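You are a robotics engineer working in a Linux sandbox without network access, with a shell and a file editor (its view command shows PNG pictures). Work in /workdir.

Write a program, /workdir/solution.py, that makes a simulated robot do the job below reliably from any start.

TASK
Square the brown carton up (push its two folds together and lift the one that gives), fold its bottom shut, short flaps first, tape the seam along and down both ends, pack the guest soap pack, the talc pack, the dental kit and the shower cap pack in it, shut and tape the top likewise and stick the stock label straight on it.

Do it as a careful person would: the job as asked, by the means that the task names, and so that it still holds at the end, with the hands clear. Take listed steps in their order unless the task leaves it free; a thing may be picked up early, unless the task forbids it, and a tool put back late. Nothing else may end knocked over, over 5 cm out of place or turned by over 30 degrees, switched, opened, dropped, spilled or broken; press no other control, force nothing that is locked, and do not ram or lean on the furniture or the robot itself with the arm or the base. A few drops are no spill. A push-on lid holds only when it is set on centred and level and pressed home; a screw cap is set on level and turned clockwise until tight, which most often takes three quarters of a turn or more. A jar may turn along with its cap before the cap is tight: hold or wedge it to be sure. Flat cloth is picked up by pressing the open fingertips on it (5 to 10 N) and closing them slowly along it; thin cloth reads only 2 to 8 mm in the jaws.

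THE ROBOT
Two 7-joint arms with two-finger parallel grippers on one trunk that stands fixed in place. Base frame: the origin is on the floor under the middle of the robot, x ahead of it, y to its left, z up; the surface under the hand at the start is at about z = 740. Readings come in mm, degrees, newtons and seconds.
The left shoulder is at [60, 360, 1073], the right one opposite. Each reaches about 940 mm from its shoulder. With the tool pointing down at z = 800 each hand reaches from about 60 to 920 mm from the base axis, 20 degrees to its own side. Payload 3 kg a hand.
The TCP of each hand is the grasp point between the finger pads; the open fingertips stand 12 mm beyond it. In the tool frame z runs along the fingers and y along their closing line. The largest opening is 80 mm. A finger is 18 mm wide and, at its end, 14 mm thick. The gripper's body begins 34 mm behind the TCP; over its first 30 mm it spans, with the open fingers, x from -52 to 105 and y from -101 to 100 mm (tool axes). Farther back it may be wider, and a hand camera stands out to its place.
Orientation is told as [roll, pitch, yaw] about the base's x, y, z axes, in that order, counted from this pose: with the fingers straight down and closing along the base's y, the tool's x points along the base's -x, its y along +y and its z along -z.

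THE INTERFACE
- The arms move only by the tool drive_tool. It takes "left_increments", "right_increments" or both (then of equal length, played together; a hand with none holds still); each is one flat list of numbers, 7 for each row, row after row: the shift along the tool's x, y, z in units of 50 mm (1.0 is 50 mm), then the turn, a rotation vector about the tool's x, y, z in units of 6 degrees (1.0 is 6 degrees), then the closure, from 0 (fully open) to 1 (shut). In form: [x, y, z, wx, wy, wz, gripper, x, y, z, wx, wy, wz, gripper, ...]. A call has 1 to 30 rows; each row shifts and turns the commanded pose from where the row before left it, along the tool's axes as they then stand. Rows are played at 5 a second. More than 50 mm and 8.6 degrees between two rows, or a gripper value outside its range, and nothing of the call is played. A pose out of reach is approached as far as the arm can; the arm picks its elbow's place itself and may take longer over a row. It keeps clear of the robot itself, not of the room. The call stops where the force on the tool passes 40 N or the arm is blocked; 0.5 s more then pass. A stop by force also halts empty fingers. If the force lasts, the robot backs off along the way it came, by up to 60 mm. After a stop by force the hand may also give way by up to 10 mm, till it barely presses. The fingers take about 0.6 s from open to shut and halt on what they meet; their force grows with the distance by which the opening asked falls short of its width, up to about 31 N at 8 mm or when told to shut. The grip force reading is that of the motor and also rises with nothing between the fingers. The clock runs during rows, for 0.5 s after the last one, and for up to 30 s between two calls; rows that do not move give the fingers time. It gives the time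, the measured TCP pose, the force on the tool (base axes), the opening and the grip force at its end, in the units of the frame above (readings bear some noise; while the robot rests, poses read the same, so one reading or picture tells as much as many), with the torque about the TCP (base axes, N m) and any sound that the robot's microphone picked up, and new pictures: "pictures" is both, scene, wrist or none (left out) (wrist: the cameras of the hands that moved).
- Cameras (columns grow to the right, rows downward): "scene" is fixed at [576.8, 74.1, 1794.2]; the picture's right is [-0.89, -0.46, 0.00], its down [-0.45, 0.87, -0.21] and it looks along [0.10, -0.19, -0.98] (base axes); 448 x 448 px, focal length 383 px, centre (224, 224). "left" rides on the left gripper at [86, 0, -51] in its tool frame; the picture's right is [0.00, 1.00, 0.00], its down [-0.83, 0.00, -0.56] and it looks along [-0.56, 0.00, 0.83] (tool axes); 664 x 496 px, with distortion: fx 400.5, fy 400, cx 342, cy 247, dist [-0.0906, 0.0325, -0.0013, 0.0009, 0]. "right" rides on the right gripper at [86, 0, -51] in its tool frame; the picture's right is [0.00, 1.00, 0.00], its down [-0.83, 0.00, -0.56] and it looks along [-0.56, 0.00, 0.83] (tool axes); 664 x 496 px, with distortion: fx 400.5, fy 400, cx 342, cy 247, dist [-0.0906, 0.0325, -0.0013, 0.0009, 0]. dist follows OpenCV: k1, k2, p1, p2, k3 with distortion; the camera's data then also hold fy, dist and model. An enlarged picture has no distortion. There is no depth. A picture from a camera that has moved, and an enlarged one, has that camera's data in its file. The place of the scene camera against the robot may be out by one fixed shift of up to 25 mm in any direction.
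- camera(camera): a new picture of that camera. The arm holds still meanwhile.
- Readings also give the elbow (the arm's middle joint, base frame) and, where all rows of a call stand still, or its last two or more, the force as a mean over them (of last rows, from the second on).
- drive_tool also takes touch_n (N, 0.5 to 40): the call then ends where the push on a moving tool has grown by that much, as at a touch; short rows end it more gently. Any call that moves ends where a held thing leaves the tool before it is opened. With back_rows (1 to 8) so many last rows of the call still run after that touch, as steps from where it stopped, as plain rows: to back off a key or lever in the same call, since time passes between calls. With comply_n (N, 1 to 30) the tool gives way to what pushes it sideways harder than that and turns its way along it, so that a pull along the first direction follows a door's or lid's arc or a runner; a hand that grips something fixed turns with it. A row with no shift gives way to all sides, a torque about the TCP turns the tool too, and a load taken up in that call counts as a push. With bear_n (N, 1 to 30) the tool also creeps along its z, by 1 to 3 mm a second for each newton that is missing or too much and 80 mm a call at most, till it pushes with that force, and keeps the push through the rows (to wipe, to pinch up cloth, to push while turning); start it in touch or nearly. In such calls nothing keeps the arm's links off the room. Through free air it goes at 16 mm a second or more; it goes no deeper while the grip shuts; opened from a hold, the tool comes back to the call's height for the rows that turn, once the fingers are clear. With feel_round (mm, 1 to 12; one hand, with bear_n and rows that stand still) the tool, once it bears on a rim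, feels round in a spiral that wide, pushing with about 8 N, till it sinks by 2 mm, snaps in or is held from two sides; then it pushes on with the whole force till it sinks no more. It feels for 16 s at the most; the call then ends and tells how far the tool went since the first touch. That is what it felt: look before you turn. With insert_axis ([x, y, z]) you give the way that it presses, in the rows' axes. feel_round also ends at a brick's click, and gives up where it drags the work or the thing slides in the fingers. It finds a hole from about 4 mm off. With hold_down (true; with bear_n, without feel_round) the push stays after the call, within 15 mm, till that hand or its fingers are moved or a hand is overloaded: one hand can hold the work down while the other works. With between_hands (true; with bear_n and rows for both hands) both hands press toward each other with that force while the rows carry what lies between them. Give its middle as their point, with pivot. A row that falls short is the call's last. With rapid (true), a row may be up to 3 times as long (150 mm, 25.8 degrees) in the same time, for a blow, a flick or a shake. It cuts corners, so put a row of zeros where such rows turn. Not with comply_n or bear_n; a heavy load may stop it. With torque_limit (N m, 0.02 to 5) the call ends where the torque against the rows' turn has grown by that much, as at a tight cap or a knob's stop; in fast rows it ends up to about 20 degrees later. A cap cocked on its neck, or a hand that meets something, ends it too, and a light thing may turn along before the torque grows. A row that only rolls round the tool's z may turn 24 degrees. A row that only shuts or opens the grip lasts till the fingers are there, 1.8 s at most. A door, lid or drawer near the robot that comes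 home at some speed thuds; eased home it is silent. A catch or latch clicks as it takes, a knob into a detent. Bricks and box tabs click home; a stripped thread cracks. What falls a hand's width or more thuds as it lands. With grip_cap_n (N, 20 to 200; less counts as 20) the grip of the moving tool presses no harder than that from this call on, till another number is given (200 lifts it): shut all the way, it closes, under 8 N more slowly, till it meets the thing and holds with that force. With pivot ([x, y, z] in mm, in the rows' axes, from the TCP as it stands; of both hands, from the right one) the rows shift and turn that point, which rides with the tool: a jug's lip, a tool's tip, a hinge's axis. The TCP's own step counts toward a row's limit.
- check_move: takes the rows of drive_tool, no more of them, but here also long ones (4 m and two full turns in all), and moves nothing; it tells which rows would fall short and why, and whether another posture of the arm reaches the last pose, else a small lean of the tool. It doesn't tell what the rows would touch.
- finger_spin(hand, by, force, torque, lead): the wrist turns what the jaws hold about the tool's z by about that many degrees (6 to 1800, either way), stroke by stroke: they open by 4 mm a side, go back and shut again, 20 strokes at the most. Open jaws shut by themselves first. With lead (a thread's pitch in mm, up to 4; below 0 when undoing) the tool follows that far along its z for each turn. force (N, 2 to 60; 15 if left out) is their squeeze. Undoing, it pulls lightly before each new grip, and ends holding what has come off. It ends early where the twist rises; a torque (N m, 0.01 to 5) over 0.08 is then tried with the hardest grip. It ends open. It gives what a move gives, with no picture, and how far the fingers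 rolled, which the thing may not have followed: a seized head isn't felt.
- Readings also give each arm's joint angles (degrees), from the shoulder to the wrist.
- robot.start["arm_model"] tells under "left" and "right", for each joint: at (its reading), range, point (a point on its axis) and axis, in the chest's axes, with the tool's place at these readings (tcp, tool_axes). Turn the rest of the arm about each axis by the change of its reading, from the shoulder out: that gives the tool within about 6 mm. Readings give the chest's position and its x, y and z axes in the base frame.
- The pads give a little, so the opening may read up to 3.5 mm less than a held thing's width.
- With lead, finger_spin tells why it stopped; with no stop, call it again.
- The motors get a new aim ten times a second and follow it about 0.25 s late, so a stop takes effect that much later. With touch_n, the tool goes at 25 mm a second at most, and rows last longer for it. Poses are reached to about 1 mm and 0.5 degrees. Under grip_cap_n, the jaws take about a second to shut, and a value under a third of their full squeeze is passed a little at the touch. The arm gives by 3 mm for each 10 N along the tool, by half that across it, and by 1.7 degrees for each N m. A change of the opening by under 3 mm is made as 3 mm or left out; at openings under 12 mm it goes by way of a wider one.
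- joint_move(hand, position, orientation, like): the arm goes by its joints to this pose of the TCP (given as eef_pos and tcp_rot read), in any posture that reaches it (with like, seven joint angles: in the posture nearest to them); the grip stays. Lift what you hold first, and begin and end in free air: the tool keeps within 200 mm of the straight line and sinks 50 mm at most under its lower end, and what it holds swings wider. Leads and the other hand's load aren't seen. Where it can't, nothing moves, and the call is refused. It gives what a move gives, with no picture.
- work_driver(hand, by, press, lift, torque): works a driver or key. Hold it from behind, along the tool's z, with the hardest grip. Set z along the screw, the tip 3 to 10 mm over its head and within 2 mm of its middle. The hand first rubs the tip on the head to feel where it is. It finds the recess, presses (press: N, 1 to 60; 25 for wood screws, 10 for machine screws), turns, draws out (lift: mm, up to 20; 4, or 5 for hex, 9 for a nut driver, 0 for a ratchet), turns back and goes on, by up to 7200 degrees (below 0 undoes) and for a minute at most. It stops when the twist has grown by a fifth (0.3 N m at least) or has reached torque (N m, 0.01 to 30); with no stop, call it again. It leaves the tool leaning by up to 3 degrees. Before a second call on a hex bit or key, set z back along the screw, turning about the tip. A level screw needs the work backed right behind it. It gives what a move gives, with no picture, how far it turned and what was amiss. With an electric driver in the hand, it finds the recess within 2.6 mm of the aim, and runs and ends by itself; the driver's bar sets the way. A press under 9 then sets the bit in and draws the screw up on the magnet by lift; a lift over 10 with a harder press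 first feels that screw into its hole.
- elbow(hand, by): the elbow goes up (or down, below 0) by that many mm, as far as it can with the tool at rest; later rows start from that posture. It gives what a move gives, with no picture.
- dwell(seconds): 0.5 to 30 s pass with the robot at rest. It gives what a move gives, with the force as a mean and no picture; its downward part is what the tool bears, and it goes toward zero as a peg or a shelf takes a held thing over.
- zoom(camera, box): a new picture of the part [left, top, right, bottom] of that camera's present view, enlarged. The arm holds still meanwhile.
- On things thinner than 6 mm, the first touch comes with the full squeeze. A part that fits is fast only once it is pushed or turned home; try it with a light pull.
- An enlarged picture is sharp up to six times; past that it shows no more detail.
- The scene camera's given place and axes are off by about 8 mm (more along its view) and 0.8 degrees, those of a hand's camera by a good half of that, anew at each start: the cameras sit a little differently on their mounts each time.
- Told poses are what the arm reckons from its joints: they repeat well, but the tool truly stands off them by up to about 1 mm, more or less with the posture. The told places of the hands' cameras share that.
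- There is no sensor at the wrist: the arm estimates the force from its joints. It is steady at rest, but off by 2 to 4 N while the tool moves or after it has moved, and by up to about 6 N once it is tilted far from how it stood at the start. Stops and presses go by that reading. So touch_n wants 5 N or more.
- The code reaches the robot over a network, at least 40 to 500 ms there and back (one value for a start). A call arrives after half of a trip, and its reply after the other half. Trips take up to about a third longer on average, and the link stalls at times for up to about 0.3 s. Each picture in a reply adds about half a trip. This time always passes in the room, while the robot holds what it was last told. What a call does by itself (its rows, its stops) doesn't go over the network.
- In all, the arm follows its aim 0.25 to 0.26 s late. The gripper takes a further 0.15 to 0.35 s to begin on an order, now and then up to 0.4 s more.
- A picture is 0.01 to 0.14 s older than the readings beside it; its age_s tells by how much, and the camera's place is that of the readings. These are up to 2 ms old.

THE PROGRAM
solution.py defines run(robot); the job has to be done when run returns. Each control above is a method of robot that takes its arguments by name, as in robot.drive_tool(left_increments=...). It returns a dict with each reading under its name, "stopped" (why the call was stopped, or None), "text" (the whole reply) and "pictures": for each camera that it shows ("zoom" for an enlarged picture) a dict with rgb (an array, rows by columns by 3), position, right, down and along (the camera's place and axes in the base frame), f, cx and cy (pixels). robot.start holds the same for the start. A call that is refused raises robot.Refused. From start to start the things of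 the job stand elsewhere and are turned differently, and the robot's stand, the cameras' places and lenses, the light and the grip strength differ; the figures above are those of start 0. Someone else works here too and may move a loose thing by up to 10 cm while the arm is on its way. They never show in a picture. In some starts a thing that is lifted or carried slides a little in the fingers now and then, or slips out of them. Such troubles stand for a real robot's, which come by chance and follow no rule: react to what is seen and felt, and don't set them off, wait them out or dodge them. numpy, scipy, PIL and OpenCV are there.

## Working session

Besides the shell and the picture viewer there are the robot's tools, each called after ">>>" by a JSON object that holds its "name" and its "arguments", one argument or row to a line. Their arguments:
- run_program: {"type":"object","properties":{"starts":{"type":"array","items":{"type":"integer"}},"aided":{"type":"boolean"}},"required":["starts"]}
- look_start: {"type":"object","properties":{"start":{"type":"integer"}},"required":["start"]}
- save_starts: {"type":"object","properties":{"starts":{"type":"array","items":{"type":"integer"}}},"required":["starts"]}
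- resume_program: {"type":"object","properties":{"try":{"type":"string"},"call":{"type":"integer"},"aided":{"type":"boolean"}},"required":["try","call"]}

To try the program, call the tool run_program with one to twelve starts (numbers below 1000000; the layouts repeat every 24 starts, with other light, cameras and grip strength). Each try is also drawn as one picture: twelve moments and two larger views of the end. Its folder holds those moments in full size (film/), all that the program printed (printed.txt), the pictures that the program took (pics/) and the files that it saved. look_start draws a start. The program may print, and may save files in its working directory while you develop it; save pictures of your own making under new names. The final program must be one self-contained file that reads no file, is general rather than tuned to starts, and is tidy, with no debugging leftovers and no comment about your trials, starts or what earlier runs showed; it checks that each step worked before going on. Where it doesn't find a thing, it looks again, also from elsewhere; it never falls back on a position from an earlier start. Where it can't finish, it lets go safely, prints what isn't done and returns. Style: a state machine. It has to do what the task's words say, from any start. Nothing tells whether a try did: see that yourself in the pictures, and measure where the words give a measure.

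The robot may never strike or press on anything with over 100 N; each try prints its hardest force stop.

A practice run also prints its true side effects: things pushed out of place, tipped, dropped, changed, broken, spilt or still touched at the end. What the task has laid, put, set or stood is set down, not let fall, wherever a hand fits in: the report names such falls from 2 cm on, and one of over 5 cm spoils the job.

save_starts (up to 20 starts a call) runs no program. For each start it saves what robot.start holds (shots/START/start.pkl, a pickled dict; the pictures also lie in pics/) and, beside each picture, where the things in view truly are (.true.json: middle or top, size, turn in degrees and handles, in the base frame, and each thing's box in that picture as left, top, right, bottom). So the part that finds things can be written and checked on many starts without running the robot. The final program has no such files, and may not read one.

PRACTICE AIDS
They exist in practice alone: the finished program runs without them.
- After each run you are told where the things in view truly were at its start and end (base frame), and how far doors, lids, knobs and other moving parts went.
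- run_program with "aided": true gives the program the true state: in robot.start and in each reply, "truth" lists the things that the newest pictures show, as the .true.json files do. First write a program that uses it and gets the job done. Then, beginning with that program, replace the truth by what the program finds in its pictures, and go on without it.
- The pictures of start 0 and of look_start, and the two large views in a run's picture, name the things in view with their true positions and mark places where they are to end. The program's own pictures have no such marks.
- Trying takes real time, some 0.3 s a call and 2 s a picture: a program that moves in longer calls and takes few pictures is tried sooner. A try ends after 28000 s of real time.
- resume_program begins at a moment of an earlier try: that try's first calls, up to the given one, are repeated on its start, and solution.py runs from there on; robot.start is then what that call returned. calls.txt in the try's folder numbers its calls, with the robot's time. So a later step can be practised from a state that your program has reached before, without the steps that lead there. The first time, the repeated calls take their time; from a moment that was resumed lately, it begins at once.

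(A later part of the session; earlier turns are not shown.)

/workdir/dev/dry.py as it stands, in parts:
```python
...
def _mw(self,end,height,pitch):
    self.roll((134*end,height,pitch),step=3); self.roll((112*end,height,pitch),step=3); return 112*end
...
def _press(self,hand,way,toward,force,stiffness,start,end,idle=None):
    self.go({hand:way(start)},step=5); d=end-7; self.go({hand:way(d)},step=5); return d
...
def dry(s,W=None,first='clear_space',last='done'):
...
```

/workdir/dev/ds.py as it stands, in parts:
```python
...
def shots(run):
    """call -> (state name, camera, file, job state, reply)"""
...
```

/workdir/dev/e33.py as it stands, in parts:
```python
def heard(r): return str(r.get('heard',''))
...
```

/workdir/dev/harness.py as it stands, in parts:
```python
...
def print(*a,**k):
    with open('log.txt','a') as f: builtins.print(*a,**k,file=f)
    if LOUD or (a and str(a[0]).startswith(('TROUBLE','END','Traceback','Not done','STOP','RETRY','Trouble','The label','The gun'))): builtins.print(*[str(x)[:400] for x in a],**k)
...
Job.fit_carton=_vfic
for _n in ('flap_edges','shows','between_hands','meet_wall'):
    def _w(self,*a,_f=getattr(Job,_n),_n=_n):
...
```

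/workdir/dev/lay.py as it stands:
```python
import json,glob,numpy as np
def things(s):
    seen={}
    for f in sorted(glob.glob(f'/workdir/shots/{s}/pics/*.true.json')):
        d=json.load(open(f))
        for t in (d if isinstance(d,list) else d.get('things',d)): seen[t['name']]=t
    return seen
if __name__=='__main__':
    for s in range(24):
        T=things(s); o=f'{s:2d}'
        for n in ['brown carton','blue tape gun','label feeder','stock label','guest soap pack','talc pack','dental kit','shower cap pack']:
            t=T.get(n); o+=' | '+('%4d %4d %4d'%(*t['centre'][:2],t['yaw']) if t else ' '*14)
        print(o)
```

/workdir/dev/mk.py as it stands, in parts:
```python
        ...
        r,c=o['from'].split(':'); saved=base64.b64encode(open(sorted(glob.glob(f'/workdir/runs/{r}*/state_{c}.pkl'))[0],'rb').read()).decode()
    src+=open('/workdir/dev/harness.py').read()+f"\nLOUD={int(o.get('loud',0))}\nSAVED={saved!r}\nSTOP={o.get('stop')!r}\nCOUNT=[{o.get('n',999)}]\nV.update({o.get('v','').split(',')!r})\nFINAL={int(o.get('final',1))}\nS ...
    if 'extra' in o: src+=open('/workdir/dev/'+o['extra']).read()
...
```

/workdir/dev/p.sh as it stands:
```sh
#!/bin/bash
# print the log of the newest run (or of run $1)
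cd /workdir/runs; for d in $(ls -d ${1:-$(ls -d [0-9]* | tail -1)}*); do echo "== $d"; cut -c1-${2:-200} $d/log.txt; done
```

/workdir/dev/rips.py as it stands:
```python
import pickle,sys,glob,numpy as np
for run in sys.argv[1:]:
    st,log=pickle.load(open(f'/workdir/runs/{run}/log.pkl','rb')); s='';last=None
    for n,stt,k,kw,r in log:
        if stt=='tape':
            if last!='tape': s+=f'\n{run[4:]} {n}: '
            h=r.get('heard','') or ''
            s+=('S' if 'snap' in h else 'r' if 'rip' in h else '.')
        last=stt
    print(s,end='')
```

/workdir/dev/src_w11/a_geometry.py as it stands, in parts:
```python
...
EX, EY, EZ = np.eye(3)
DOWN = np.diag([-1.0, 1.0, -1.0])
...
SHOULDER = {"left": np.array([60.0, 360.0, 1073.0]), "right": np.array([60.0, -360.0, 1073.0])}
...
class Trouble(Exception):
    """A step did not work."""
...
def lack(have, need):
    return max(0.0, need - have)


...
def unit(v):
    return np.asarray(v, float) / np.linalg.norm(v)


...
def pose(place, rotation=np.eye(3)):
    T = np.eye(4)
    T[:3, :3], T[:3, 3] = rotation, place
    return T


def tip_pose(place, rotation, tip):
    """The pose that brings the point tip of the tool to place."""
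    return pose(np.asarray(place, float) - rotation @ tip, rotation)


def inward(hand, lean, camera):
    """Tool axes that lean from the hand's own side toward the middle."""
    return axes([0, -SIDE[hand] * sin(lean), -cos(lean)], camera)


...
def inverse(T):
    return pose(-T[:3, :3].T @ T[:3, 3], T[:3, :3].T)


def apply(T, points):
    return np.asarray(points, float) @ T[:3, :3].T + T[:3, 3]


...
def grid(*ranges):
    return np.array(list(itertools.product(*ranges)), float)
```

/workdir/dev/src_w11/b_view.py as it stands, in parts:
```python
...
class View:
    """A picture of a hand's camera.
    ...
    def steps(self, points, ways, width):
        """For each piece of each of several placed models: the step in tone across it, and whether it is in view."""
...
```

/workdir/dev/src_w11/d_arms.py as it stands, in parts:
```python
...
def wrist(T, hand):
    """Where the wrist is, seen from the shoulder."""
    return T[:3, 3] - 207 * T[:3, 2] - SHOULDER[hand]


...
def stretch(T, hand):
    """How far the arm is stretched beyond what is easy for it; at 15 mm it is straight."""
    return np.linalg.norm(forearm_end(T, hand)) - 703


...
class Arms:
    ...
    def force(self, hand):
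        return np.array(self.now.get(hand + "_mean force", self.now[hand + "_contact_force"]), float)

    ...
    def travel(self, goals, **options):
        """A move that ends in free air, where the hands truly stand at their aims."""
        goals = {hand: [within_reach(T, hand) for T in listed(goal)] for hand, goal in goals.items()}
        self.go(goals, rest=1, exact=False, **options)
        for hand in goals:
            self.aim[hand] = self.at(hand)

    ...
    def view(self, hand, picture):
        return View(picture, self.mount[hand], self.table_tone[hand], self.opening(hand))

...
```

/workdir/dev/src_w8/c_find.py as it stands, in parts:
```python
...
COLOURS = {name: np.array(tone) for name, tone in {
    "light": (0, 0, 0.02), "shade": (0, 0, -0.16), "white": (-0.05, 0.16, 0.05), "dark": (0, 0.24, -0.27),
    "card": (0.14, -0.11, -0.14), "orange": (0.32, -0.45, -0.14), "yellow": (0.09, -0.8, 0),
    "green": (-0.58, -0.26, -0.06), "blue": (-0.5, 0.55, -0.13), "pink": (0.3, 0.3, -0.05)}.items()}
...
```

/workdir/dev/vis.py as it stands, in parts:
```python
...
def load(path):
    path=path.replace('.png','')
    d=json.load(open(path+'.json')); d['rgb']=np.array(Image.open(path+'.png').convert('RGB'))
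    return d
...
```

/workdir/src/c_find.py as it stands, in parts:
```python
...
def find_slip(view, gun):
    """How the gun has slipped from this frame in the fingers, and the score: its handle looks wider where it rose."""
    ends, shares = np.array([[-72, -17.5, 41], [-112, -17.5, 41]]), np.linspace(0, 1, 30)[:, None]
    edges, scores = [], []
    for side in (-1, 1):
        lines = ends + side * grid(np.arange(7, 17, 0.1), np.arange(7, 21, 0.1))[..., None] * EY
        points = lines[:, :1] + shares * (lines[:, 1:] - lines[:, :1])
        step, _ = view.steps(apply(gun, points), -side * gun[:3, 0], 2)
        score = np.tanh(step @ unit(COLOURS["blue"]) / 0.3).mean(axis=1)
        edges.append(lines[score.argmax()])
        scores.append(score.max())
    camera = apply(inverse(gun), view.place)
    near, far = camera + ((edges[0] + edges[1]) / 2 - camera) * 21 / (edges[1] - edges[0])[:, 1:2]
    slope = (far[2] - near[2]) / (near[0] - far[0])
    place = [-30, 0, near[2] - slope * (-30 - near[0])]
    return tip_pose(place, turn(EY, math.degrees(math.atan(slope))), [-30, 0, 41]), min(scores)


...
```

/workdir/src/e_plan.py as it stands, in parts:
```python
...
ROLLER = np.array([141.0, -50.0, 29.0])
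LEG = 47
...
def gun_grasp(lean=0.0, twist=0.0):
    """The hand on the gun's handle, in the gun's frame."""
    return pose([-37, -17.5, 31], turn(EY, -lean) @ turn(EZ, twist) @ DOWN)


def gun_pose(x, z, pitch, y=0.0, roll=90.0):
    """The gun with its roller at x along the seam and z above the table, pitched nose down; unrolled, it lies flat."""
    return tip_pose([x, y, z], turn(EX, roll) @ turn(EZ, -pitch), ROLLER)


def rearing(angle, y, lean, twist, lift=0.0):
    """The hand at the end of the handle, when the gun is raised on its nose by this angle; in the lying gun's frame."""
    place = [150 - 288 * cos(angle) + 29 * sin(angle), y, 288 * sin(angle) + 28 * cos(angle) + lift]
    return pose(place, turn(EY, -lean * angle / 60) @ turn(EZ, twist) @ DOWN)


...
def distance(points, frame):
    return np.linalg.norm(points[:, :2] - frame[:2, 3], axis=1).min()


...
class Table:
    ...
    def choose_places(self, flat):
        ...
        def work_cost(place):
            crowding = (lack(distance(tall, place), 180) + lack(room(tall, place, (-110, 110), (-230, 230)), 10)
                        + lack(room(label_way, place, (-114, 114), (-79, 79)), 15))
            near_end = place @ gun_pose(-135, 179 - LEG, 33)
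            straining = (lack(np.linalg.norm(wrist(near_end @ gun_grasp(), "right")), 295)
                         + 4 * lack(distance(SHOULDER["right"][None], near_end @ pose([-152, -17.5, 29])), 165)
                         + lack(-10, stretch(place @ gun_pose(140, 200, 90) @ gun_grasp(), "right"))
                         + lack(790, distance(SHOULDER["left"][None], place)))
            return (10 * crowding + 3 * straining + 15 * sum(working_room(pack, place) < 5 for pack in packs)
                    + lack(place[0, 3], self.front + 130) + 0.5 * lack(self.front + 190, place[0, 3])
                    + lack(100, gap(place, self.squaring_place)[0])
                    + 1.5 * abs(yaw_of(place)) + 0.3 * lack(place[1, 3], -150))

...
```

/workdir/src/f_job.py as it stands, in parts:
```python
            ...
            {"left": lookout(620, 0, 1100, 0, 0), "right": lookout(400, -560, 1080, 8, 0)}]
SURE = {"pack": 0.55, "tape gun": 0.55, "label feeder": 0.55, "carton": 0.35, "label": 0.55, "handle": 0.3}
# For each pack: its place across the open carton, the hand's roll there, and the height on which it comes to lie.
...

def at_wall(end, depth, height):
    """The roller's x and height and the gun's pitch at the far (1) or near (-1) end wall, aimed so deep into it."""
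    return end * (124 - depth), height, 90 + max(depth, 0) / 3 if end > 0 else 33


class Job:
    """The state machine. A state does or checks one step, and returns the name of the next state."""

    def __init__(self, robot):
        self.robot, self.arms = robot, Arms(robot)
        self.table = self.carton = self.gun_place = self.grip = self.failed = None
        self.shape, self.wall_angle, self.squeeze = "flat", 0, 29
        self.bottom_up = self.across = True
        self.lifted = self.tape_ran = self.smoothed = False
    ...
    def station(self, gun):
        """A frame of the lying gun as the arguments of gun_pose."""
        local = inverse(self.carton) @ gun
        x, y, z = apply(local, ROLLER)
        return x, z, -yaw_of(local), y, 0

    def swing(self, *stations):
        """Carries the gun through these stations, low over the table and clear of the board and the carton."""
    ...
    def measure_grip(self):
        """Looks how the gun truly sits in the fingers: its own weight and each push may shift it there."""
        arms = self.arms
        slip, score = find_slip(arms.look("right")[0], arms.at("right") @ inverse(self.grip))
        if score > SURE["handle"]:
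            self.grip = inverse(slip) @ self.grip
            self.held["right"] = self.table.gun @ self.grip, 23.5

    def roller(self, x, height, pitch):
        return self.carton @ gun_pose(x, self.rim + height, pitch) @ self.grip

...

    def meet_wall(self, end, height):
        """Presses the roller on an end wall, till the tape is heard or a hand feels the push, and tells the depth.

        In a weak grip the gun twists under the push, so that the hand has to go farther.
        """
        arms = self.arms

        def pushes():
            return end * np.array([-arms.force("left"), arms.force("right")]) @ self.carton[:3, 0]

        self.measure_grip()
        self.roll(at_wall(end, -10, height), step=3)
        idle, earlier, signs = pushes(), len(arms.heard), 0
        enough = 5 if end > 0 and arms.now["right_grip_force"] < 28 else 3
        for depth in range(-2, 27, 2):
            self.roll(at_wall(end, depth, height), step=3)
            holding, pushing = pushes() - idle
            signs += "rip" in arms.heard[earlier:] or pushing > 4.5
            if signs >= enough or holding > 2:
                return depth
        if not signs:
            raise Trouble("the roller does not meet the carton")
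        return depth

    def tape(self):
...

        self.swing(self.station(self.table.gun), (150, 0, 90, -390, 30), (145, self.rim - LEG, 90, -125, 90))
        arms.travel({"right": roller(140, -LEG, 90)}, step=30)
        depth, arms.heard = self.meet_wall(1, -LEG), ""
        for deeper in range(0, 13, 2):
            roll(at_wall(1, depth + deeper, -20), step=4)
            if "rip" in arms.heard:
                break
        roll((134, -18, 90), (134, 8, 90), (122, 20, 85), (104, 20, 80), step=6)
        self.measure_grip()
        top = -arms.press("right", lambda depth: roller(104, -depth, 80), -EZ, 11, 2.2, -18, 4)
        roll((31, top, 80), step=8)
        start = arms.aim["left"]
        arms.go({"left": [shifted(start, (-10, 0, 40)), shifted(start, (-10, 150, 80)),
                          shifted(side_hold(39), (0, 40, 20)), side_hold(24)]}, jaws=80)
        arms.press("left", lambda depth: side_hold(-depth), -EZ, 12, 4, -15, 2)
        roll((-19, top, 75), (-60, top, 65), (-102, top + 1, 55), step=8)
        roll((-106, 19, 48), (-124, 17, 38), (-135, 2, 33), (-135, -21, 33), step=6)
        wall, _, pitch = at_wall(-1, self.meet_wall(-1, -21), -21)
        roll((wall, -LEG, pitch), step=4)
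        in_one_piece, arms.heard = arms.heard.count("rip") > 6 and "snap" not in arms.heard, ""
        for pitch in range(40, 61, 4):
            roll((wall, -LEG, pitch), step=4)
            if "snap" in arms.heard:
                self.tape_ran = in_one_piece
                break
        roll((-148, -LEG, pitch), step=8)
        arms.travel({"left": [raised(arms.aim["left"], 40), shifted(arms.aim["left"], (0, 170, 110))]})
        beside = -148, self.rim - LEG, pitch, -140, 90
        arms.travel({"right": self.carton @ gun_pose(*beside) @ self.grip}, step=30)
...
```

View /workdir/dev/m1.png

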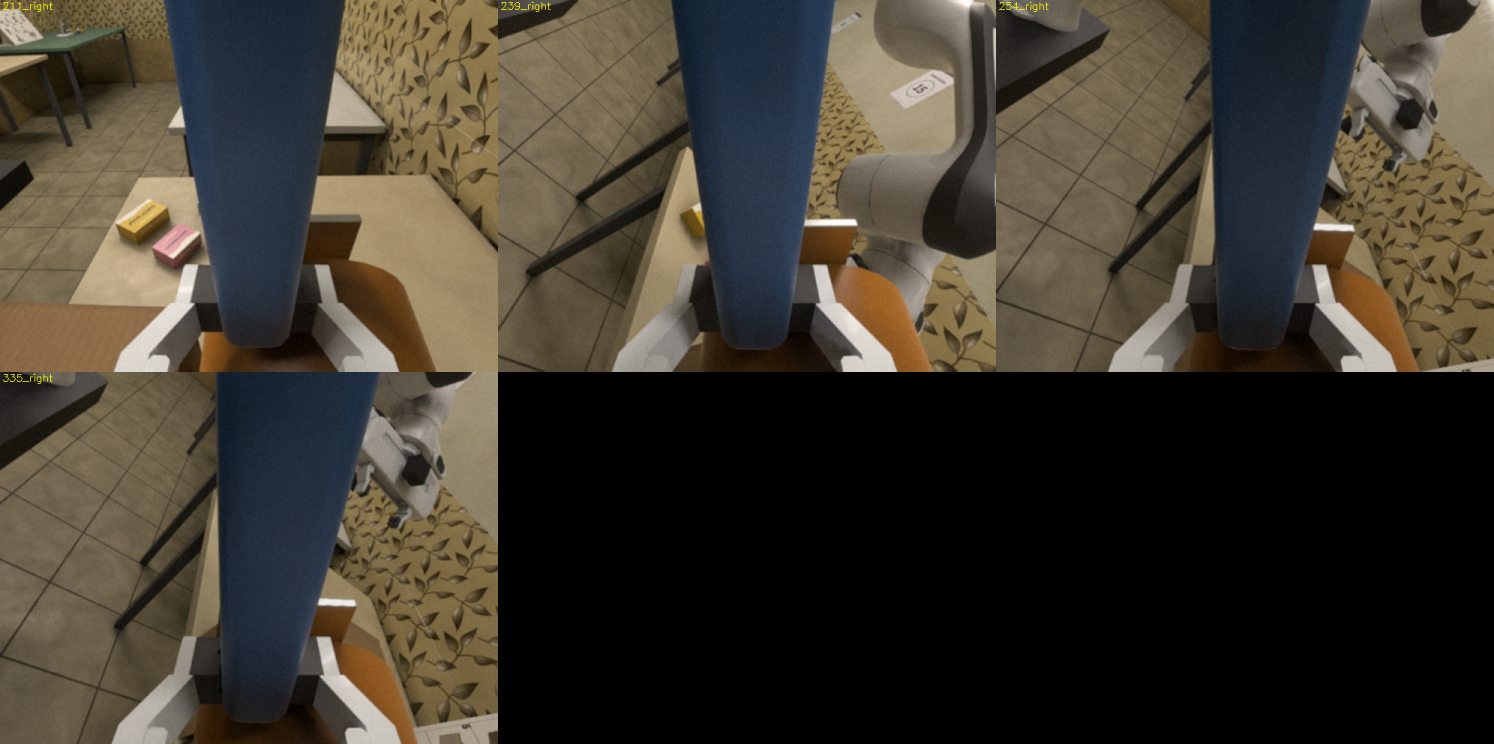

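```bash
cd /workdir; python3 - <<'E'
p='src/c_find.py'; s=open(p).read()
a=s.index("    edges, scores = [], []\n    for side in (-1, 1):\n        lines = ends"); b=s.index("    camera = apply(inverse(gun), view.place)")
s=s[:a]+'''    edges, scores = [], []
    for side in (-1, 1):
        edge = ends + 12 * side * EY
        for span, width in ((np.arange(-14, 14, 0.4), 4), (np.arange(-1, 1, 0.05), 2)):
            lines = edge + grid(0.6 * span, span)[..., None] * EY
            points = lines[:, :1] + shares * (lines[:, 1:] - lines[:, :1])
            step, _ = view.steps(apply(gun, points), -side * gun[:3, 0], width)
            score = np.tanh(step @ unit(COLOURS["blue"]) / 0.3).mean(axis=1)
            edge = lines[score.argmax()]
        edges.append(edge)
        scores.append(score.max())
'''+s[b:]
open(p,'w').write(s)

p='src/e_plan.py'; s=open(p).read()
s=s.replace('''def rearing(angle''','''def cramping(carton, rim, pitch):
    """How much too near the right wrist and the gun's handle come to the shoulder, at the carton's near end."""
    gun = carton @ gun_pose(-135, rim - LEG, pitch)
    return (lack(np.linalg.norm(wrist(gun @ gun_grasp(), "right")), 295)
            + 4 * lack(distance(SHOULDER["right"][None], gun @ pose([-152, -17.5, 29])), 182))


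def rearing(angle''')
s=s.replace('''            near_end = place @ gun_pose(-135, 179 - LEG, 33)
            straining = (lack(np.linalg.norm(wrist(near_end @ gun_grasp(), "right")), 295)
                         + 4 * lack(distance(SHOULDER["right"][None], near_end @ pose([-152, -17.5, 29])), 165)
                         + lack(-10, stretch(place @ gun_pose(140, 200, 90) @ gun_grasp(), "right"))
                         + lack(790, distance(SHOULDER["left"][None], place)))
''','''            straining = (cramping(place, 179, 33) + lack(790, distance(SHOULDER["left"][None], place))
                         + lack(-10, stretch(place @ gun_pose(140, 200, 90) @ gun_grasp(), "right")))
''')
open(p,'w').write(s)

p='src/f_job.py'; s=open(p).read()
a=s.index("    def meet_wall(self, end, height):"); b=s.index("        roll((134, -18, 90)")
s=s[:a]+'''    def tape_wall(self, end, pitch, first, last):
        """Rolls the tape onto the far (1) or near (-1) end wall, from one height to another, and tells the last x.

        The tape is heard as it sticks. In a weak grip the gun twists under the push, so the hand has to go farther.
        """
        arms = self.arms

        def push(depth, height):
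            """Aims the roller so deep into the wall, and tells how often the tape was heard meanwhile."""
            earlier = arms.heard.count("rip")
            self.roll((end * (124 - depth), height, pitch + end * max(depth, 0) / 3), step=3)
            return arms.heard.count("rip") - earlier

        self.measure_grip()
        push(-10, first)
        idle, give = arms.force("left"), 4 if arms.now["right_grip_force"] < 28 else 0
        touch = next((depth for depth in range(-2, 23, 2) if push(depth, first)), None)
        if touch is None:
            raise Trouble("the tape does not stick to the carton")
        for depth in range(touch + 2, touch + 5 + give, 2):
            push(depth, first)
            if end * (idle - arms.force("left")) @ self.carton[:3, 0] > 2:
                break
        for depth in range(depth + give, depth + give + 11, 2):
            if push(depth, last):
                push(depth + give / 2, last)
                return end * (124 - depth)
        raise Trouble("the tape does not run along the wall")

    def tape(self):
        """Rolls the tape up the far end, along the seam and down the near end, and cuts it there."""
        arms, roller, roll = self.arms, self.roller, self.roll

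        def side_hold(height):
            return self.carton @ tip_pose([21, 55, self.rim + height], inward("left", 45, EY), [0, 0, 4])

        self.swing(self.station(self.table.gun), (150, 0, 90, -390, 30), (145, self.rim - LEG, 90, -125, 90))
        arms.travel({"right": roller(140, -LEG, 90)}, step=30)
        self.tape_wall(1, 90, -LEG, -18)
        arms.heard = ""
'''+s[b:]
s=s.replace('''        roll((-106, 19, 48), (-124, 17, 38), (-135, 2, 33), (-135, -21, 33), step=6)
        wall, _, pitch = at_wall(-1, self.meet_wall(-1, -21), -21)
        roll((wall, -LEG, pitch), step=4)
        in_one_piece, arms.heard = arms.heard.count("rip") > 6 and "snap" not in arms.heard, ""
''','''        pitch = min((20, 24, 28, 33), key=lambda pitch: cramping(self.carton, self.rim, pitch))
        roll((-106, 19, 48), (-124, 17, 38), (-135, 2, 33), (-135, -21, pitch), step=6)
        wall = self.tape_wall(-1, pitch, -21, -LEG)
        in_one_piece, arms.heard = "snap" not in arms.heard, ""
''')
a=s.index("def at_wall("); b=s.index("class Job:")
s=s[:a]+s[b:]
s=s.replace('"handle": 0.3','"handle": 0.45')
open(p,'w').write(s)
p='dev/harness.py'; s=open(p).read(); s=s.replace("'meet_wall'","'tape_wall'"); open(p,'w').write(s)
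E
cd dev; cat > t.py <<'E'
from ds import *
import time
run='089_start10'
P=shots(run); st,log=pickle.load(open(f'/workdir/runs/{run}/log.pkl','rb')); last=None
for n,s,k,kw,r in log:
    if 'right_eef_pos' in r: last=r
    if k=='camera' and s=='tape':
        S=P[n][3]; v=View(load(P[n][2]),S['arms']['mount']['right'],S['arms']['table_tone']['right'],22)
        T=pose(last['right_eef_pos'],Rotation.from_euler('xyz',last['right_tcp_rot'],degrees=True).as_matrix()@DOWN)@inverse(S['job']['grip'])
        t=time.time(); D,sc=find_slip(v,T); print(n,Rotation.from_matrix(D[:3,:3]).as_rotvec(degrees=True).round(1),(apply(D,ROLLER)-ROLLER).round(1),round(sc,2),round(time.time()-t,2))
E
python3 t.py; sed -n 1,200p dry.py
```

```text
173 [0.  6.2 0. ] [ -2.3   0.  -18.3] 0.67 0.1
185 [0.  4.5 0. ] [ -1.5   0.  -14.2] 0.73 0.1
199 [0.  3.6 0. ] [ -1.1   0.  -10.9] 0.86 0.09
213 [0.  3.1 0. ] [ -0.9   0.  -10. ] 0.73 0.09
253 [0.  7.2 0. ] [ -2.8   0.  -20.7] 0.66 0.1
261 [0. 7. 0.] [ -2.8   0.  -21.4] 0.72 0.09
275 [0.  6.7 0. ] [ -2.6   0.  -20. ] 0.85 0.09
290 [0. 4. 0.] [ -1.2   0.  -12.6] 0.73 0.09
# kinematic dry run of the whole job on the true layouts
import sys,pickle,time,glob,os
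from kin import ARM
exec(''.join(open(f).read() for f in sorted(glob.glob('/workdir/src/*.py'))))
from lay import things
import warnings; warnings.simplefilter("ignore")
np.set_printoptions(precision=0,suppress=True,linewidth=220)
GUNS={21:(724,-722,-1),18:(824,-655,24),0:(741,-596,-2),1:(634,-586,10),2:(662,-717,29),3:(772,-629,24),5:(673,-612,-2),7:(744,-641,9),8:(736,-637,10),9:(733,-623,10),10:(811,-558,35),11:(684,-636,10),16:(545,-591,10)}
FRONT={0:517,1:420,2:418,3:517,4:367,5:468,6:467,7:518,8:517,9:517,10:517,11:468,12:517,13:420,14:468,15:468,16:320,17:517,18:567,19:418,20:468,21:517,22:468,23:517}
def fk(A,q):
    R=np.eye(3); t=np.zeros(3); P=np.empty((7,3)); X=np.empty((7,3))
    for i in range(7):
        P[i]=R@A.pt[i]+t; X[i]=R@A.ax[i]; a=math.radians(q[i]-A.at[i]); K=A.K[i]
        Q=np.eye(3)+math.sin(a)*K+(1-math.cos(a))*A.K2[i]; R=R@Q; t=P[i]-R@A.pt[i]
    return pose(t,R)@A.T0,P,X
for A in ARM.values():
    A.rng[3,0]=36
    A.K=[np.array([[0,-z,y],[z,0,-x],[-y,x,0]]) for x,y,z in A.ax]; A.K2=[k@k for k in A.K]
def jac(T,P,X): return np.r_[np.cross(X,T[:3,3]-P).T/300,X.T]
def ik(A,q,G,n=8):
    for it in range(n):
        T,P,X=fk(A,q); D=G[:3,:3]@T[:3,:3].T
        e=np.r_[(G[:3,3]-T[:3,3])/300,np.array([D[2,1]-D[1,2],D[0,2]-D[2,0],D[1,0]-D[0,1]])/2]
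        if e@e<1e-5: break
        J=jac(T,P,X); w=np.ones(7)
        for _ in range(3):
            dq=np.degrees(w*(J.T@np.linalg.solve((J*w)@J.T+2e-4*np.eye(6),e)))
            bad=((q+dq<A.rng[:,0])&(q<=A.rng[:,0]+1e-6)|(q+dq>A.rng[:,1])&(q>=A.rng[:,1]-1e-6))&(w>0)
            if not bad.any(): break
            w[bad]=0
        dq*=min(1,15/max(abs(dq).max(),1e-9)); q=np.clip(q+dq,A.rng[:,0],A.rng[:,1])
    T,P,X=fk(A,q)
    return q,T,P,X
def body(T,P):
    pts=[P[0],P[2],P[3],P[4],P[6]+60*-T[:3,2]]
    c=np.vstack([np.linspace(a,b,6) for a,b in zip(pts,pts[1:])]); r=np.r_[np.linspace(100,112,6),[112]*6,np.linspace(112,82,6),np.linspace(78,62,6)]
    hs=apply(T,[[0,y,-60] for y in (-75,-25,25,75)]+[[90,0,-55],[0,0,-120],[0,-40,-10],[0,40,-10]])
    return np.vstack([c,hs]),np.r_[r,[32]*5,55,15,15]
class Fake:
    Refused=RuntimeError
    def __init__(s,st):
        s.q={h:np.array(st[h+'_joint angles']) for h in HANDS}; s.G={h:fk(ARM[h],s.q[h])[0] for h in HANDS}; s.state=''; s.rec=[]; s.open={h:80 for h in HANDS}
        s.B={h:body(*fk(ARM[h],s.q[h])[:2]) for h in HANDS}; s.start={**st,**s.reply()}; s.n=0
    def reply(s):
        r={'stopped':None,'text':'','heard':'rip snap click'}
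        for h in HANDS:
            r[h+'_eef_pos']=s.G[h][:3,3]; r[h+'_tcp_rot']=Rotation.from_matrix(s.G[h][:3,:3]@DOWN).as_euler('xyz',degrees=True); r[h+'_contact_force']=np.zeros(3)
            r[h+'_opening']=s.open[h]; r[h+'_joint angles']=s.q[h]; r[h+'_elbow']=fk(ARM[h],s.q[h])[1][3]
        return r
    def step(s,h,G):
        A=ARM[h]; q0=s.q[h]; q,T,P,X=ik(A,q0,G); s.q[h]=q; s.G[h]=G; s.B[h]=body(T,P)
        (a,ra),(b,rb)=s.B['left'],s.B['right']; D=np.linalg.norm(a[:,None]-b,axis=2)-ra[:,None]-rb; D[24:,24:]=999; d=D.min()
        m=np.minimum(q-A.rng[:,0],A.rng[:,1]-q); g=gap(T,G)
        s.rec.append(dict(state=s.state,n=s.n,h=h,q=q,m=m,err=g[0]+3*g[1],d=d,sv=np.linalg.svd(jac(T,P,X))[1][-1],dq=abs(q-q0).max(),P=P,T=T))
    def drive_tool(s,**kw):
        s.n+=1; R={h:np.array(kw[h+'_increments']).reshape(-1,7) for h in HANDS if h+'_increments' in kw}
        for k in range(len(next(iter(R.values())))):
            for h,rows in R.items():
                row=rows[k]; s.open[h]=80*(1-row[6]) if row[6]<1 else s.held()
                if abs(row[:6]).max()>1e-9: s.step(h,s.G[h]@pose(row[:3]*50,Rotation.from_rotvec(row[3:6]*6,degrees=True).as_matrix()))
        return s.reply()
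    def joint_move(s,hand,position,orientation,like):
        s.jm=getattr(s,"jm","")+hand[0]
        G=pose(position,Rotation.from_euler('xyz',orientation,degrees=True).as_matrix()@DOWN); A=ARM[hand]; q=np.array(like,float); T=fk(A,q)[0]
        for k in range(1,9): q=ik(A,q,blend(T,G,k/8))[0]
        for k in range(30):
            T,P,X=fk(A,q); nv=np.linalg.svd(jac(T,P,X))[2][-1]; q=ik(A,q+np.clip(nv@(like-q),-5,5)*nv,G)[0]
        s.n+=1; s.q[hand]=q; s.step(hand,G); return s.reply()
    def elbow(s,hand,by):
        A=ARM[hand]; q=s.q[hand]; G=s.G[hand]; z=fk(A,q)[1][3,2]+by
        for k in range(60):
            T,P,X=fk(A,q); nv=np.linalg.svd(jac(T,P,X))[2][-1]
            c=[ik(A,q+d*nv,G)[0] for d in (-3,0,3)]; i=np.argmin([abs(fk(A,x)[1][3,2]-z) for x in c]); q=c[i]
            if i==1: break
        s.n+=1; s.q[hand]=q; s.step(hand,G); return s.reply()
    def dwell(s,seconds): return s.reply()
Arms.look=lambda self,*h: [None]*len(h)
def fit(views,model,guesses,*a,**o): return guesses[0],1.0
def find_pack(views,front,name,known): return known,PACKS[name][1],1.0
def find_gun(views,front,known): return known,False,1.0
def find_feeder(views,front,known): return known,1.0
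def colour_share(*a): return 0.0
Job.flap_edges=lambda *a: 1.0
Job.shows=lambda self,v,c,xs,ys,h: 0.0 if (c=='orange' and h==179 and ys[0]==-14) else 1.0
Job.fit_carton=lambda self,v: (self.carton,0 if self.shape=='flat' else 90,1.0)
def _bh(self):
    st=self.robot.state; self.k=getattr(self,'k',0)+1
    if st=='square': return 30 if self.k==1 else 0
    self.j=getattr(self,'j',0)+1
    return 0 if self.j%2 else 10
Job.between_hands=_bh
def _mw(self,end,height,pitch):
    self.roll((134*end,height,pitch),step=3); self.roll((112*end,height,pitch),step=3); return 112*end
Job.meet_wall=_mw
def _press(self,hand,way,toward,force,stiffness,start,end,idle=None):
    self.go({hand:way(start)},step=5); d=end-7; self.go({hand:way(d)},step=5); return d
Arms.press=_press
_pg=Job.check_gun
def _vpg(self): self.tape_ran=True; return _pg(self)
Job.check_gun=_vpg
def layout(s):
    T=things(s); c=T['brown carton']; flat=on_table(*c['centre'][:2],c['yaw']+90)
    tb=Table(FRONT[s],T['stock label']['centre'][1]+400 if 0 else 445)
    g=T.get('blue tape gun'); tb.gun=on_table(*g['centre'][:2],g['yaw']) if g else on_table(*GUNS.get(s,(FRONT[s]+220,c['centre'][1]-400,10)))
    tb.feeder=on_table(*T['stock label']['centre'][:2],T['stock label']['yaw']+90)
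    tb.packs={n:(on_table(*T[n]['centre'][:2],T[n]['yaw']),PACKS[n][1]) for n in PACKS}
    tb.left_end=LEFT.get(s,445)
    return tb,flat
LEFT={}
def dry(s,W=None,first='clear_space',last='done'):
    st=pickle.load(open(f'/workdir/shots/{s}/start.pkl','rb')); F=Fake({k:v for k,v in st.items() if k!='pictures'}); job=Job(F)
    job.table,job.carton=layout(s); job.table.choose_places(job.carton); job.gun_place=job.table.gun
    if W is not None: job.table.work_place=on_table(*W)
    name=['']
    def held(): return {'turn_carton':3,'check_gun':22,'take_gun':22,'tape':22,'put_gun_back':22}.get(F.state) or (job.table.packs[name[0]][1][1]-1.5 if name[0] in job.table.packs else 0)
    F.held=held; tp=job.take_pack
    def take(n,*a): name[0]=n; return tp(n,*a)
    job.take_pack=take; F.moves=''
    for k in ('park','slide'):
        def f(n,k=k,g=getattr(job,k)):
            r=g(n); F.moves+=f' {k[0]}:{n[:3]}' if r else ''; return r
        setattr(job,k,f)
    F.state='survey'
    for p in LOOKOUTS[:2]: job.arms.travel(p)
    state=first
    try:
        while state!=last: F.state=state; F.top=not job.bottom_up; k=len(F.rec); state=getattr(job,state)(); [r.update(top=F.top) for r in F.rec[k:]]
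    except Trouble as e: print('TROUBLE',s,F.state,e)
    return job,F
def report(F,lim=8,sv=.07,dist=15):
    out=[]; key=lambda r:(r['state']+('2' if r.get('top') else ''),r['h'])
    G={}
    for r in F.rec: G.setdefault(key(r),[]).append(r)
    for (st,h),rs in G.items():
        o=''; m=np.min([r['m'] for r in rs],axis=0); e=max(r['err'] for r in rs); d=min(r['d'] for r in rs); v=min(r['sv'] for r in rs)
        if e>3: o+=f' E{e:.0f}'
        for j in np.where(m<lim)[0]: o+=f" j{j+1}{'+' if min(rs,key=lambda r:r['m'][j])['q'][j]>ARM[h].rng[j].mean() else '-'}{m[j]:.0f}"
        if v<sv: o+=f' sv{100*v:.0f}'
        if d<dist: o+=f' d{d:.0f}'
        if o: out.append(f'{st[:7]}{st[-1] if st[-1]=="2" else ""}:{h[0].upper()}{o}')
    return ' | '.join(out)
def one(s):
    job,F=dry(s); t=job.table
    return f'{s} Q{t.squaring_place[:2,3]} W{t.work_place[:2,3]}{yaw_of(t.work_place):.0f} '+getattr(F,"jm","")+F.moves+" || "+report(F)
if __name__=='__main__':
    from multiprocessing import Pool
    with Pool(2) as p:
        for o in p.imap(one,list(map(int,sys.argv[1:])) or range(24)): print(o,flush=True)
```

```bash
cd /workdir/dev; python3 - <<'E'
s=open('dry.py').read()
a=s.index("def _mw("); b=s.index("def _press(")
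s=s[:a]+'''def _mw(self,end,pitch,first,last):
    if end<0: self.robot.moves+=f' P{pitch}/{cramping(self.carton,self.rim,pitch):.0f}'
    self.roll((134*end,first,pitch),step=3); self.roll((112*end,first,pitch+4*end),(112*end,last,pitch+5*end),step=3); return 112*end
Job.tape_wall=_mw
Job.measure_grip=lambda self: None
'''+s[b:]
open('dry.py','w').write(s)
E
time python3 dry.py | cut -c1-260
```

```text
0 Q[ 657. -170.] W[ 647. -150.]0 rll p:gue p:den P20/0 P20/0 || stand_u:L j7+8
1 Q[ 540. -170.] W[ 570. -150.]10 rrlrrrrl p:gue p:den P33/0 P20/0 || 
2 Q[ 548. -270.] W[ 588. -270.]0 rrlrrrrl p:gue p:den P33/0 P33/0 || smooth_2:L j4-7
3 Q[ 657. -170.] W[ 647. -150.]0 rll p:den P20/0 P20/0 || stand_u:L j7+8
4 Q[ 487. -170.] W[ 517. -200.]0 llrlrr p:gue p:den P33/84 P33/47 || tape:R E78 j2-0 j4+0 j6+0 | check_g:R j2-5 | tape22:R E22 j4+0 | take_la2:L sv5
5 Q[ 588. -200.] W[ 618. -190.]0 rrlrrrrl p:gue P28/0 P20/0 || tape:R j4+8
6 Q[ 607. -100.] W[ 617. -150.]0 rlllr p:tal p:gue P33/0 P20/0 || tape:R j4+7 | tape22:R sv4
7 Q[ 638. -170.] W[ 638. -160.]0 rll p:gue p:den P20/0 P20/0 || 
8 Q[ 637. -170.] W[ 637. -160.]0 rl p:gue s:den p:den s:tal P20/0 P20/0 || 
9 Q[ 627. -200.] W[ 647. -150.]0 rll p:tal p:den P20/0 P20/0 || 
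10 Q[ 657. -170.] W[ 647. -160.]0 rll p:gue p:den P20/0 P20/0 || 
11 Q[ 588. -200.] W[ 608. -190.]0 rrrlrrrl p:gue P33/1 P20/0 || tape:R j4+7 | pack22:L sv7
12 Q[ 627. -190.] W[ 627. -190.]0 lrll p:sho p:gue s:den P20/0 P20/0 || tape:R j4+8
13 Q[ 530. -210.] W[ 580. -210.]5 rrrlrrrrl p:sho s:den p:den P33/0 P28/0 || 
14 Q[ 588. -170.] W[ 608. -200.]0 rrrlrrrl p:den P33/0 P20/0 || tape:R j4+7
15 Q[ 608. -220.] W[ 618. -150.]0 rll p:gue p:sho p:den p:tal P33/0 P20/0 || tape:R j4+7 | pack22:L sv5 | take_la2:L j6-7
16 Q[ 450. -170.] W[ 550. -260.]-5 lllrrrrrlrrrrrrl p:gue p:den P33/59 P33/26 || tape:R E15 j2-7 j4+0 | pack22:L sv4 | tape22:R j4+1
17 Q[ 637. -170.] W[ 637. -160.]5 lrl p:gue p:den P20/0 P20/0 || 
18 Q[ 677. -140.] W[ 677. -160.]-5 lrlr p:sho p:gue p:den P20/0 P20/0 || stand_u:L j7+5 | stand_u:R j7+7 | tape:R j4+5 | take_la2:L j4-7
19 Q[ 548. -170.] W[ 578. -200.]10 rlrrrrrl s:gue p:gue P33/0 P33/0 || 
20 Q[ 578. -180.] W[ 608. -200.]0 lrrlrrrrl p:tal p:gue s:den P33/0 P20/0 || tape:R j4+7
21 Q[ 647. -180.] W[ 637. -170.]0 rll p:tal p:den s:gue p:gue P20/0 P20/0 || 
22 Q[ 578. -100.] W[ 608. -100.]0 rrrrrrrlrrrrl s:den p:den s:tal P33/0 P20/0 || tape:R j4+5
23 Q[ 627. -130.] W[ 647. -150.]0 rll s:den p:den P20/0 P20/0 || 
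real	1m35.260s
user	2m58.794s
sys	0m0.397s
```

```bash
cd /workdir; sed -i 's/"right")), 295)/"right")), 305)/; s/cramping(place, 179, 33)/cramping(place, 179, 38)/' src/e_plan.py; sed -i 's/min((20, 24, 28, 33), key/min((20, 24, 28, 33, 38), key/; s/(-135, 2, 33), (-135, -21, pitch)/(-135, 2, max(33, pitch)), (-135, -21, pitch)/' src/f_job.py; cd dev; python3 dry.py 1 2 4 5 6 13 16 19 22 18 | cut -c1-260
```

```text
1 Q[ 540. -170.] W[ 570. -150.]10 rrlrrrrl p:gue p:den P38/0 P20/0 || 
2 Q[ 548. -270.] W[ 578. -270.]5 rrlrrrrl p:gue p:den P38/0 P38/0 || 
4 Q[ 487. -170.] W[ 567. -240.]15 llrrlrrrr p:gue p:den P38/26 P38/26 || take_la2:L sv6
5 Q[ 588. -200.] W[ 618. -190.]0 rrlrrrrl p:gue P38/0 P20/0 || 
6 Q[ 607. -100.] W[ 617. -150.]0 rlllr p:tal p:gue P38/0 P20/0 || tape22:R sv3
13 Q[ 530. -210.] W[ 580. -220.]5 rrrlrrrrl p:sho s:den p:den P38/0 P33/0 || 
16 Q[ 450. -170.] W[ 550. -250.]0 lllrrrlrrrrrlrr p:gue p:den P38/45 P38/17 || tape:R j4+3 | tape22:R j4+5
19 Q[ 548. -170.] W[ 568. -200.]10 rlrrrrrl s:gue p:gue P38/0 P38/0 || 
22 Q[ 578. -100.] W[608. -90.]0 rrrrrrrlrrrrl s:den p:den s:tal P38/0 P20/0 || tape:R j4+7
18 Q[ 677. -140.] W[ 677. -160.]-5 lrlr p:sho p:gue p:den P20/0 P20/0 || stand_u:L j7+5 | stand_u:R j7+7 | tape:R j4+5 | take_la2:L j4-7
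```

```bash
cd /workdir; python3 - <<'E'
p='src/e_plan.py'; s=open(p).read()
s=s.replace("def cramping(carton, rim, pitch):","def cramping(carton, rim, pitch, margin=0):").replace('"right")), 305)','"right")), 295 + margin)').replace("29])), 182))","29])), 170 + margin))").replace("cramping(place, 179, 38)","cramping(place, 179, 38, 11)")
open(p,'w').write(s)
p='src/f_job.py'; s=open(p).read()
s=s.replace('''        pitch = min((20, 24, 28, 33, 38), key=lambda pitch: cramping(self.carton, self.rim, pitch))
''','''        pitches = (24, 28, 33, 38) if self.weak_grip() else (33, 38)
        pitch = min(pitches, key=lambda pitch: cramping(self.carton, self.rim, pitch))
''')
s=s.replace('4 if arms.now["right_grip_force"] < 28 else 0','4 if self.weak_grip() else 0')
s=s.replace('''    def roller(self, x, height, pitch):''','''    def weak_grip(self):
        return self.arms.now["right_grip_force"] < 28

    def roller(self, x, height, pitch):''')
open(p,'w').write(s)
s=open('dev/dry.py').read(); s=s.replace("Job.tape_wall=_mw","Job.tape_wall=_mw\nJob.weak_grip=lambda self: True"); open('dev/dry.py','w').write(s)
E
cd dev; python3 dry.py 1 2 4 6 13 16 | cut -c1-260; cd ..;  python3 dev/mk.py from=080_start10:160 n=12 stop=flip
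```

```text
1 Q[ 540. -170.] W[ 570. -160.]10 rrlrrrrl p:gue p:den P33/0 P24/0 || 
2 Q[ 548. -270.] W[ 578. -270.]5 rrlrrrrl p:gue p:den P38/0 P38/0 || 
4 Q[ 487. -170.] W[ 567. -240.]15 llrrlrrrr p:gue p:den P38/0 P38/0 || take_la2:L sv6
6 Q[ 607. -100.] W[ 617. -150.]0 rlllr p:tal p:gue P33/0 P24/0 || tape:R j4+7 | tape22:R sv4
13 Q[ 530. -210.] W[ 570. -200.]10 rrlrrrrrl p:sho s:den p:den P33/0 P33/0 || 
16 Q[ 450. -170.] W[ 550. -250.]0 lllrrrlrrrrrlrr p:gue p:den P38/32 P38/4 || tape:R j4+3 | tape22:R j4+5
```

>>> {"name": "resume_program", "arguments": {
  "try": "080_start10",
  "call": 160,
  "aided": true
}}

```text
start 10: the program ran to its end; ended at 882 s after 227 calls; force stops 0; side effects: none; picture: runs/091_start10/film.png
truly, at the start (base frame, mm): brown carton middle [661.0, -234.0, 742.0], turned -55.0 degrees; guest soap pack middle [592.0, -32.0, 756.0], turned -85.0 degrees; brown carton inside top [625.0, -259.0, 818.0], turned -55.0 degrees; talc pack middle [775.0, 177.0, 757.0], turned -136.0 degrees; dental kit middle [729.0, -5.0, 754.0], turned -152.0 degrees; shower cap pack middle [671.0, 158.0, 754.0], turned 59.0 degrees; stock label middle [864.0, -8.0, 815.0], turned -92.0 degrees; brown carton left bottom flap middle [572.0, -254.0, 748.0], turned to 0.0 degrees (shut 90.0, open 0.0); brown carton front bottom flap middle [588.0, -285.0, 742.0], turned to 0.0 degrees (shut 90.0, open 0.0); brown carton left wall middle [641.0, -205.0, 748.0], turned to 2.0 degrees (shut 90.0, open 0.0); brown carton back bottom flap middle [674.0, -408.0, 751.0], turned to 0.0 degrees (shut 90.0, open 0.0); label feeder middle [890.0, -9.0, 777.0], turned -92.0 degrees; brown carton left top flap middle [711.0, -157.0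, 748.0], turned to 0.0 degrees (shut 90.0, open 0.0); brown carton back wall middle [747.0, -357.0, 751.0], turned to 178.0 degrees (shut 90.0, open 0.0); brown carton front top flap middle [734.0, -183.0, 742.0], turned to 0.0 degrees (shut 90.0, open 0.0)
truly, at the end (base frame, mm): brown carton middle [643.0, -69.0, 866.0], turned -179.0 degrees; guest soap pack middle [592.0, 220.0, 756.0], turned -120.0 degrees; brown carton inside top [645.0, -145.0, 911.0], turned -179.0 degrees; talc pack middle [775.0, 177.0, 757.0], turned -136.0 degrees; dental kit middle [752.0, 280.0, 754.0], turned -151.0 degrees; shower cap pack middle [671.0, 158.0, 754.0], turned 59.0 degrees; stock label middle [864.0, -8.0, 815.0], turned -92.0 degrees; blue tape gun middle [828.0, -556.0, 769.0], turned 35.0 degrees; brown carton front bottom flap middle [644.0, -107.0, 917.0], turned to 90.3 degrees (shut 90.0, open 0.0); brown carton left bottom flap middle [716.0, -143.0, 913.0], turned to 90.0 degrees (shut 90.0, open 0.0); brown carton right bottom flap middle [568.0, -148.0, 913.0], turned to 90.0 degrees (shut 90.0, open 0.0); brown carton back bottom flap middle [640.0, -184.0, 917.0], turned to 90.1 degrees (shut 90.0, open 0.0); brown carton left wall middle [754.0, -144.0, 866.0], turned to 87.8 degrees (shut 90.0, open 0.0); brown carton front top flap middle [643.0, -69.0, 778.0], turned to 0.9 degrees (shut 90.0, open 0.0); brown carton right wall middle [530.0, -148.0, 866.0], turned to 87.8 degrees (shut 90.0, open 0.0); brown carton back wall middle [641.0, -222.0, 866.0], turned to 92.2 degrees (shut 90.0, open 0.0)
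truly, parts that move: brown carton left bottom flap turns from 90 (shut) to 0 (open) degrees: 0 at the start, 0 to 90 on the way, 90 at the end; brown carton front bottom flap turns from 90 (shut) to 0 (open) degrees: 0 at the start, 0 to 90.3 on the way, 90.3 at the end; brown carton left wall turns from 90 (shut) to 0 (open) degrees: 2 at the start, 2 to 87.8 on the way, 87.8 at the end; brown carton back bottom flap turns from 90 (shut) to 0 (open) degrees: 0 at the start, 0 to 90.3 on the way, 90.1 at the end; brown carton left top flap turns from 90 (shut) to 0 (open) degrees: 0 at the start, 0 to 0 on the way, 0 at the end; brown carton back wall turns from 90 (shut) to 0 (open) degrees: 178 at the start, 92.2 to 178 on the way, 92.2 at the end; brown carton front top flap turns from 90 (shut) to 0 (open) degrees: 0 at the start, 0 to 1.5 on the way, 0.9 at the end; brown carton right bottom flap turns from 90 (shut) to 0 (open) degrees: 89.9 at the start, 89.9 to 90 on the way, 90 at the end
STOP at check_gun 386
END 386 881.7
```

```bash
cd /workdir; dev/p.sh 091 1200; python3 dev/rips.py 091_start10
```

```text
== 091_start10
[take_gun 160]  gun [ 816. -560.] 35 s=0.80[tape 169] slip 5.9 roller [ -2.2   0.  -17. ] s=0.67 true c[ 1.  0. 27.] h[-93. -17.  29.] tape_wall=108.000 slip -2.7 roller [0.4 0.  7.2] s=0.75 true c[ 3. -0. 28.] h[-90. -18.  29.] slip 0.1 roller [-0.   0.  -1.1] s=0.84 true c[ 3. -0. 29.] h[-91. -18.  29.] tape_wall=-118.000 slip -1.3 roller [0.2 0.  3.5] s=0.73 true c[ 3. -2. 29.] h[-91. -15.  28.][check_gun 223]  gun [ 822. -559.] 35 s=0.81[check_tape 225]  fits 0.50 0.50  C [ 636. -142.] 0 s=0.50 a=90 e=[-3.2  3.2] 0.0 W=87.8 B[90 90 90 90] T[. . 2 0] t90
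[fold_long 228][take_gun 244]  gun [ 822. -559.] 35 s=0.80[tape 253] slip 6.1 roller [ -2.2   0.  -18.2] s=0.66 true c[ 1. -0. 29.] h[-93. -17.  28.] tape_wall=114.000 slip -2.3 roller [0.3 0.  7. ] s=0.74 true c[ 2. -0. 28.] h[-91. -17.  28.] slip 0.1 roller [-0.   0.  -1.2] s=0.83 true c[ 2. -0. 29.] h[-92. -17.  29.] tape_wall=-116.000 slip -1.4 roller [0.2 0.  4.6] s=0.69 true c[ 2. -2. 28.] h[-91. -13.  28.][check_gun 304]  gun [ 826. -558.] 35 s=0.81[check_tape 306]  fits 0.53 0.53  C [ 637. -141.] 1 s=0.53 a=90 e=[-2.5  4. ] 0.6 W=87.8 B[90 90 90 90] T[. . 1 1] t90
[fold_long 309][take_gun 325]  gun [ 826. -557.] 35 s=0.81[tape 334] slip 2.8 roller [-0.8  0.  -8.2] s=0.67 true c[-0. -1. 28.] h[-94. -18.  28.] tape_wall=112.000 slip -3.1 roller [0.4 0.  9.3] s=0.75 true c[ 2.  0. 28.] h[-91. -17.  29.] slip 0.2 roller [-0.  0. -1.] s=0.84 true c[ 2.  0. 29.] h[-91. -17.  28.] tape_wall=-116.000 slip -1.5 roller [0.2 0.  4.7] s=0.68 true c[ 3. -3. 28.] h[-92. -14.  28.]STOP at check_gun 386
END 386 881.7
W=87.8 B[90 90 90 90] T[. . 1 .] t90

start10 170: ........r....r....r.r........r....r.r.........S.......
start10 254: ........r.r.....rr.......r.....r.r.........S.......
start10 335: ......r....r....r.r.......r....r..r.........S.......
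```

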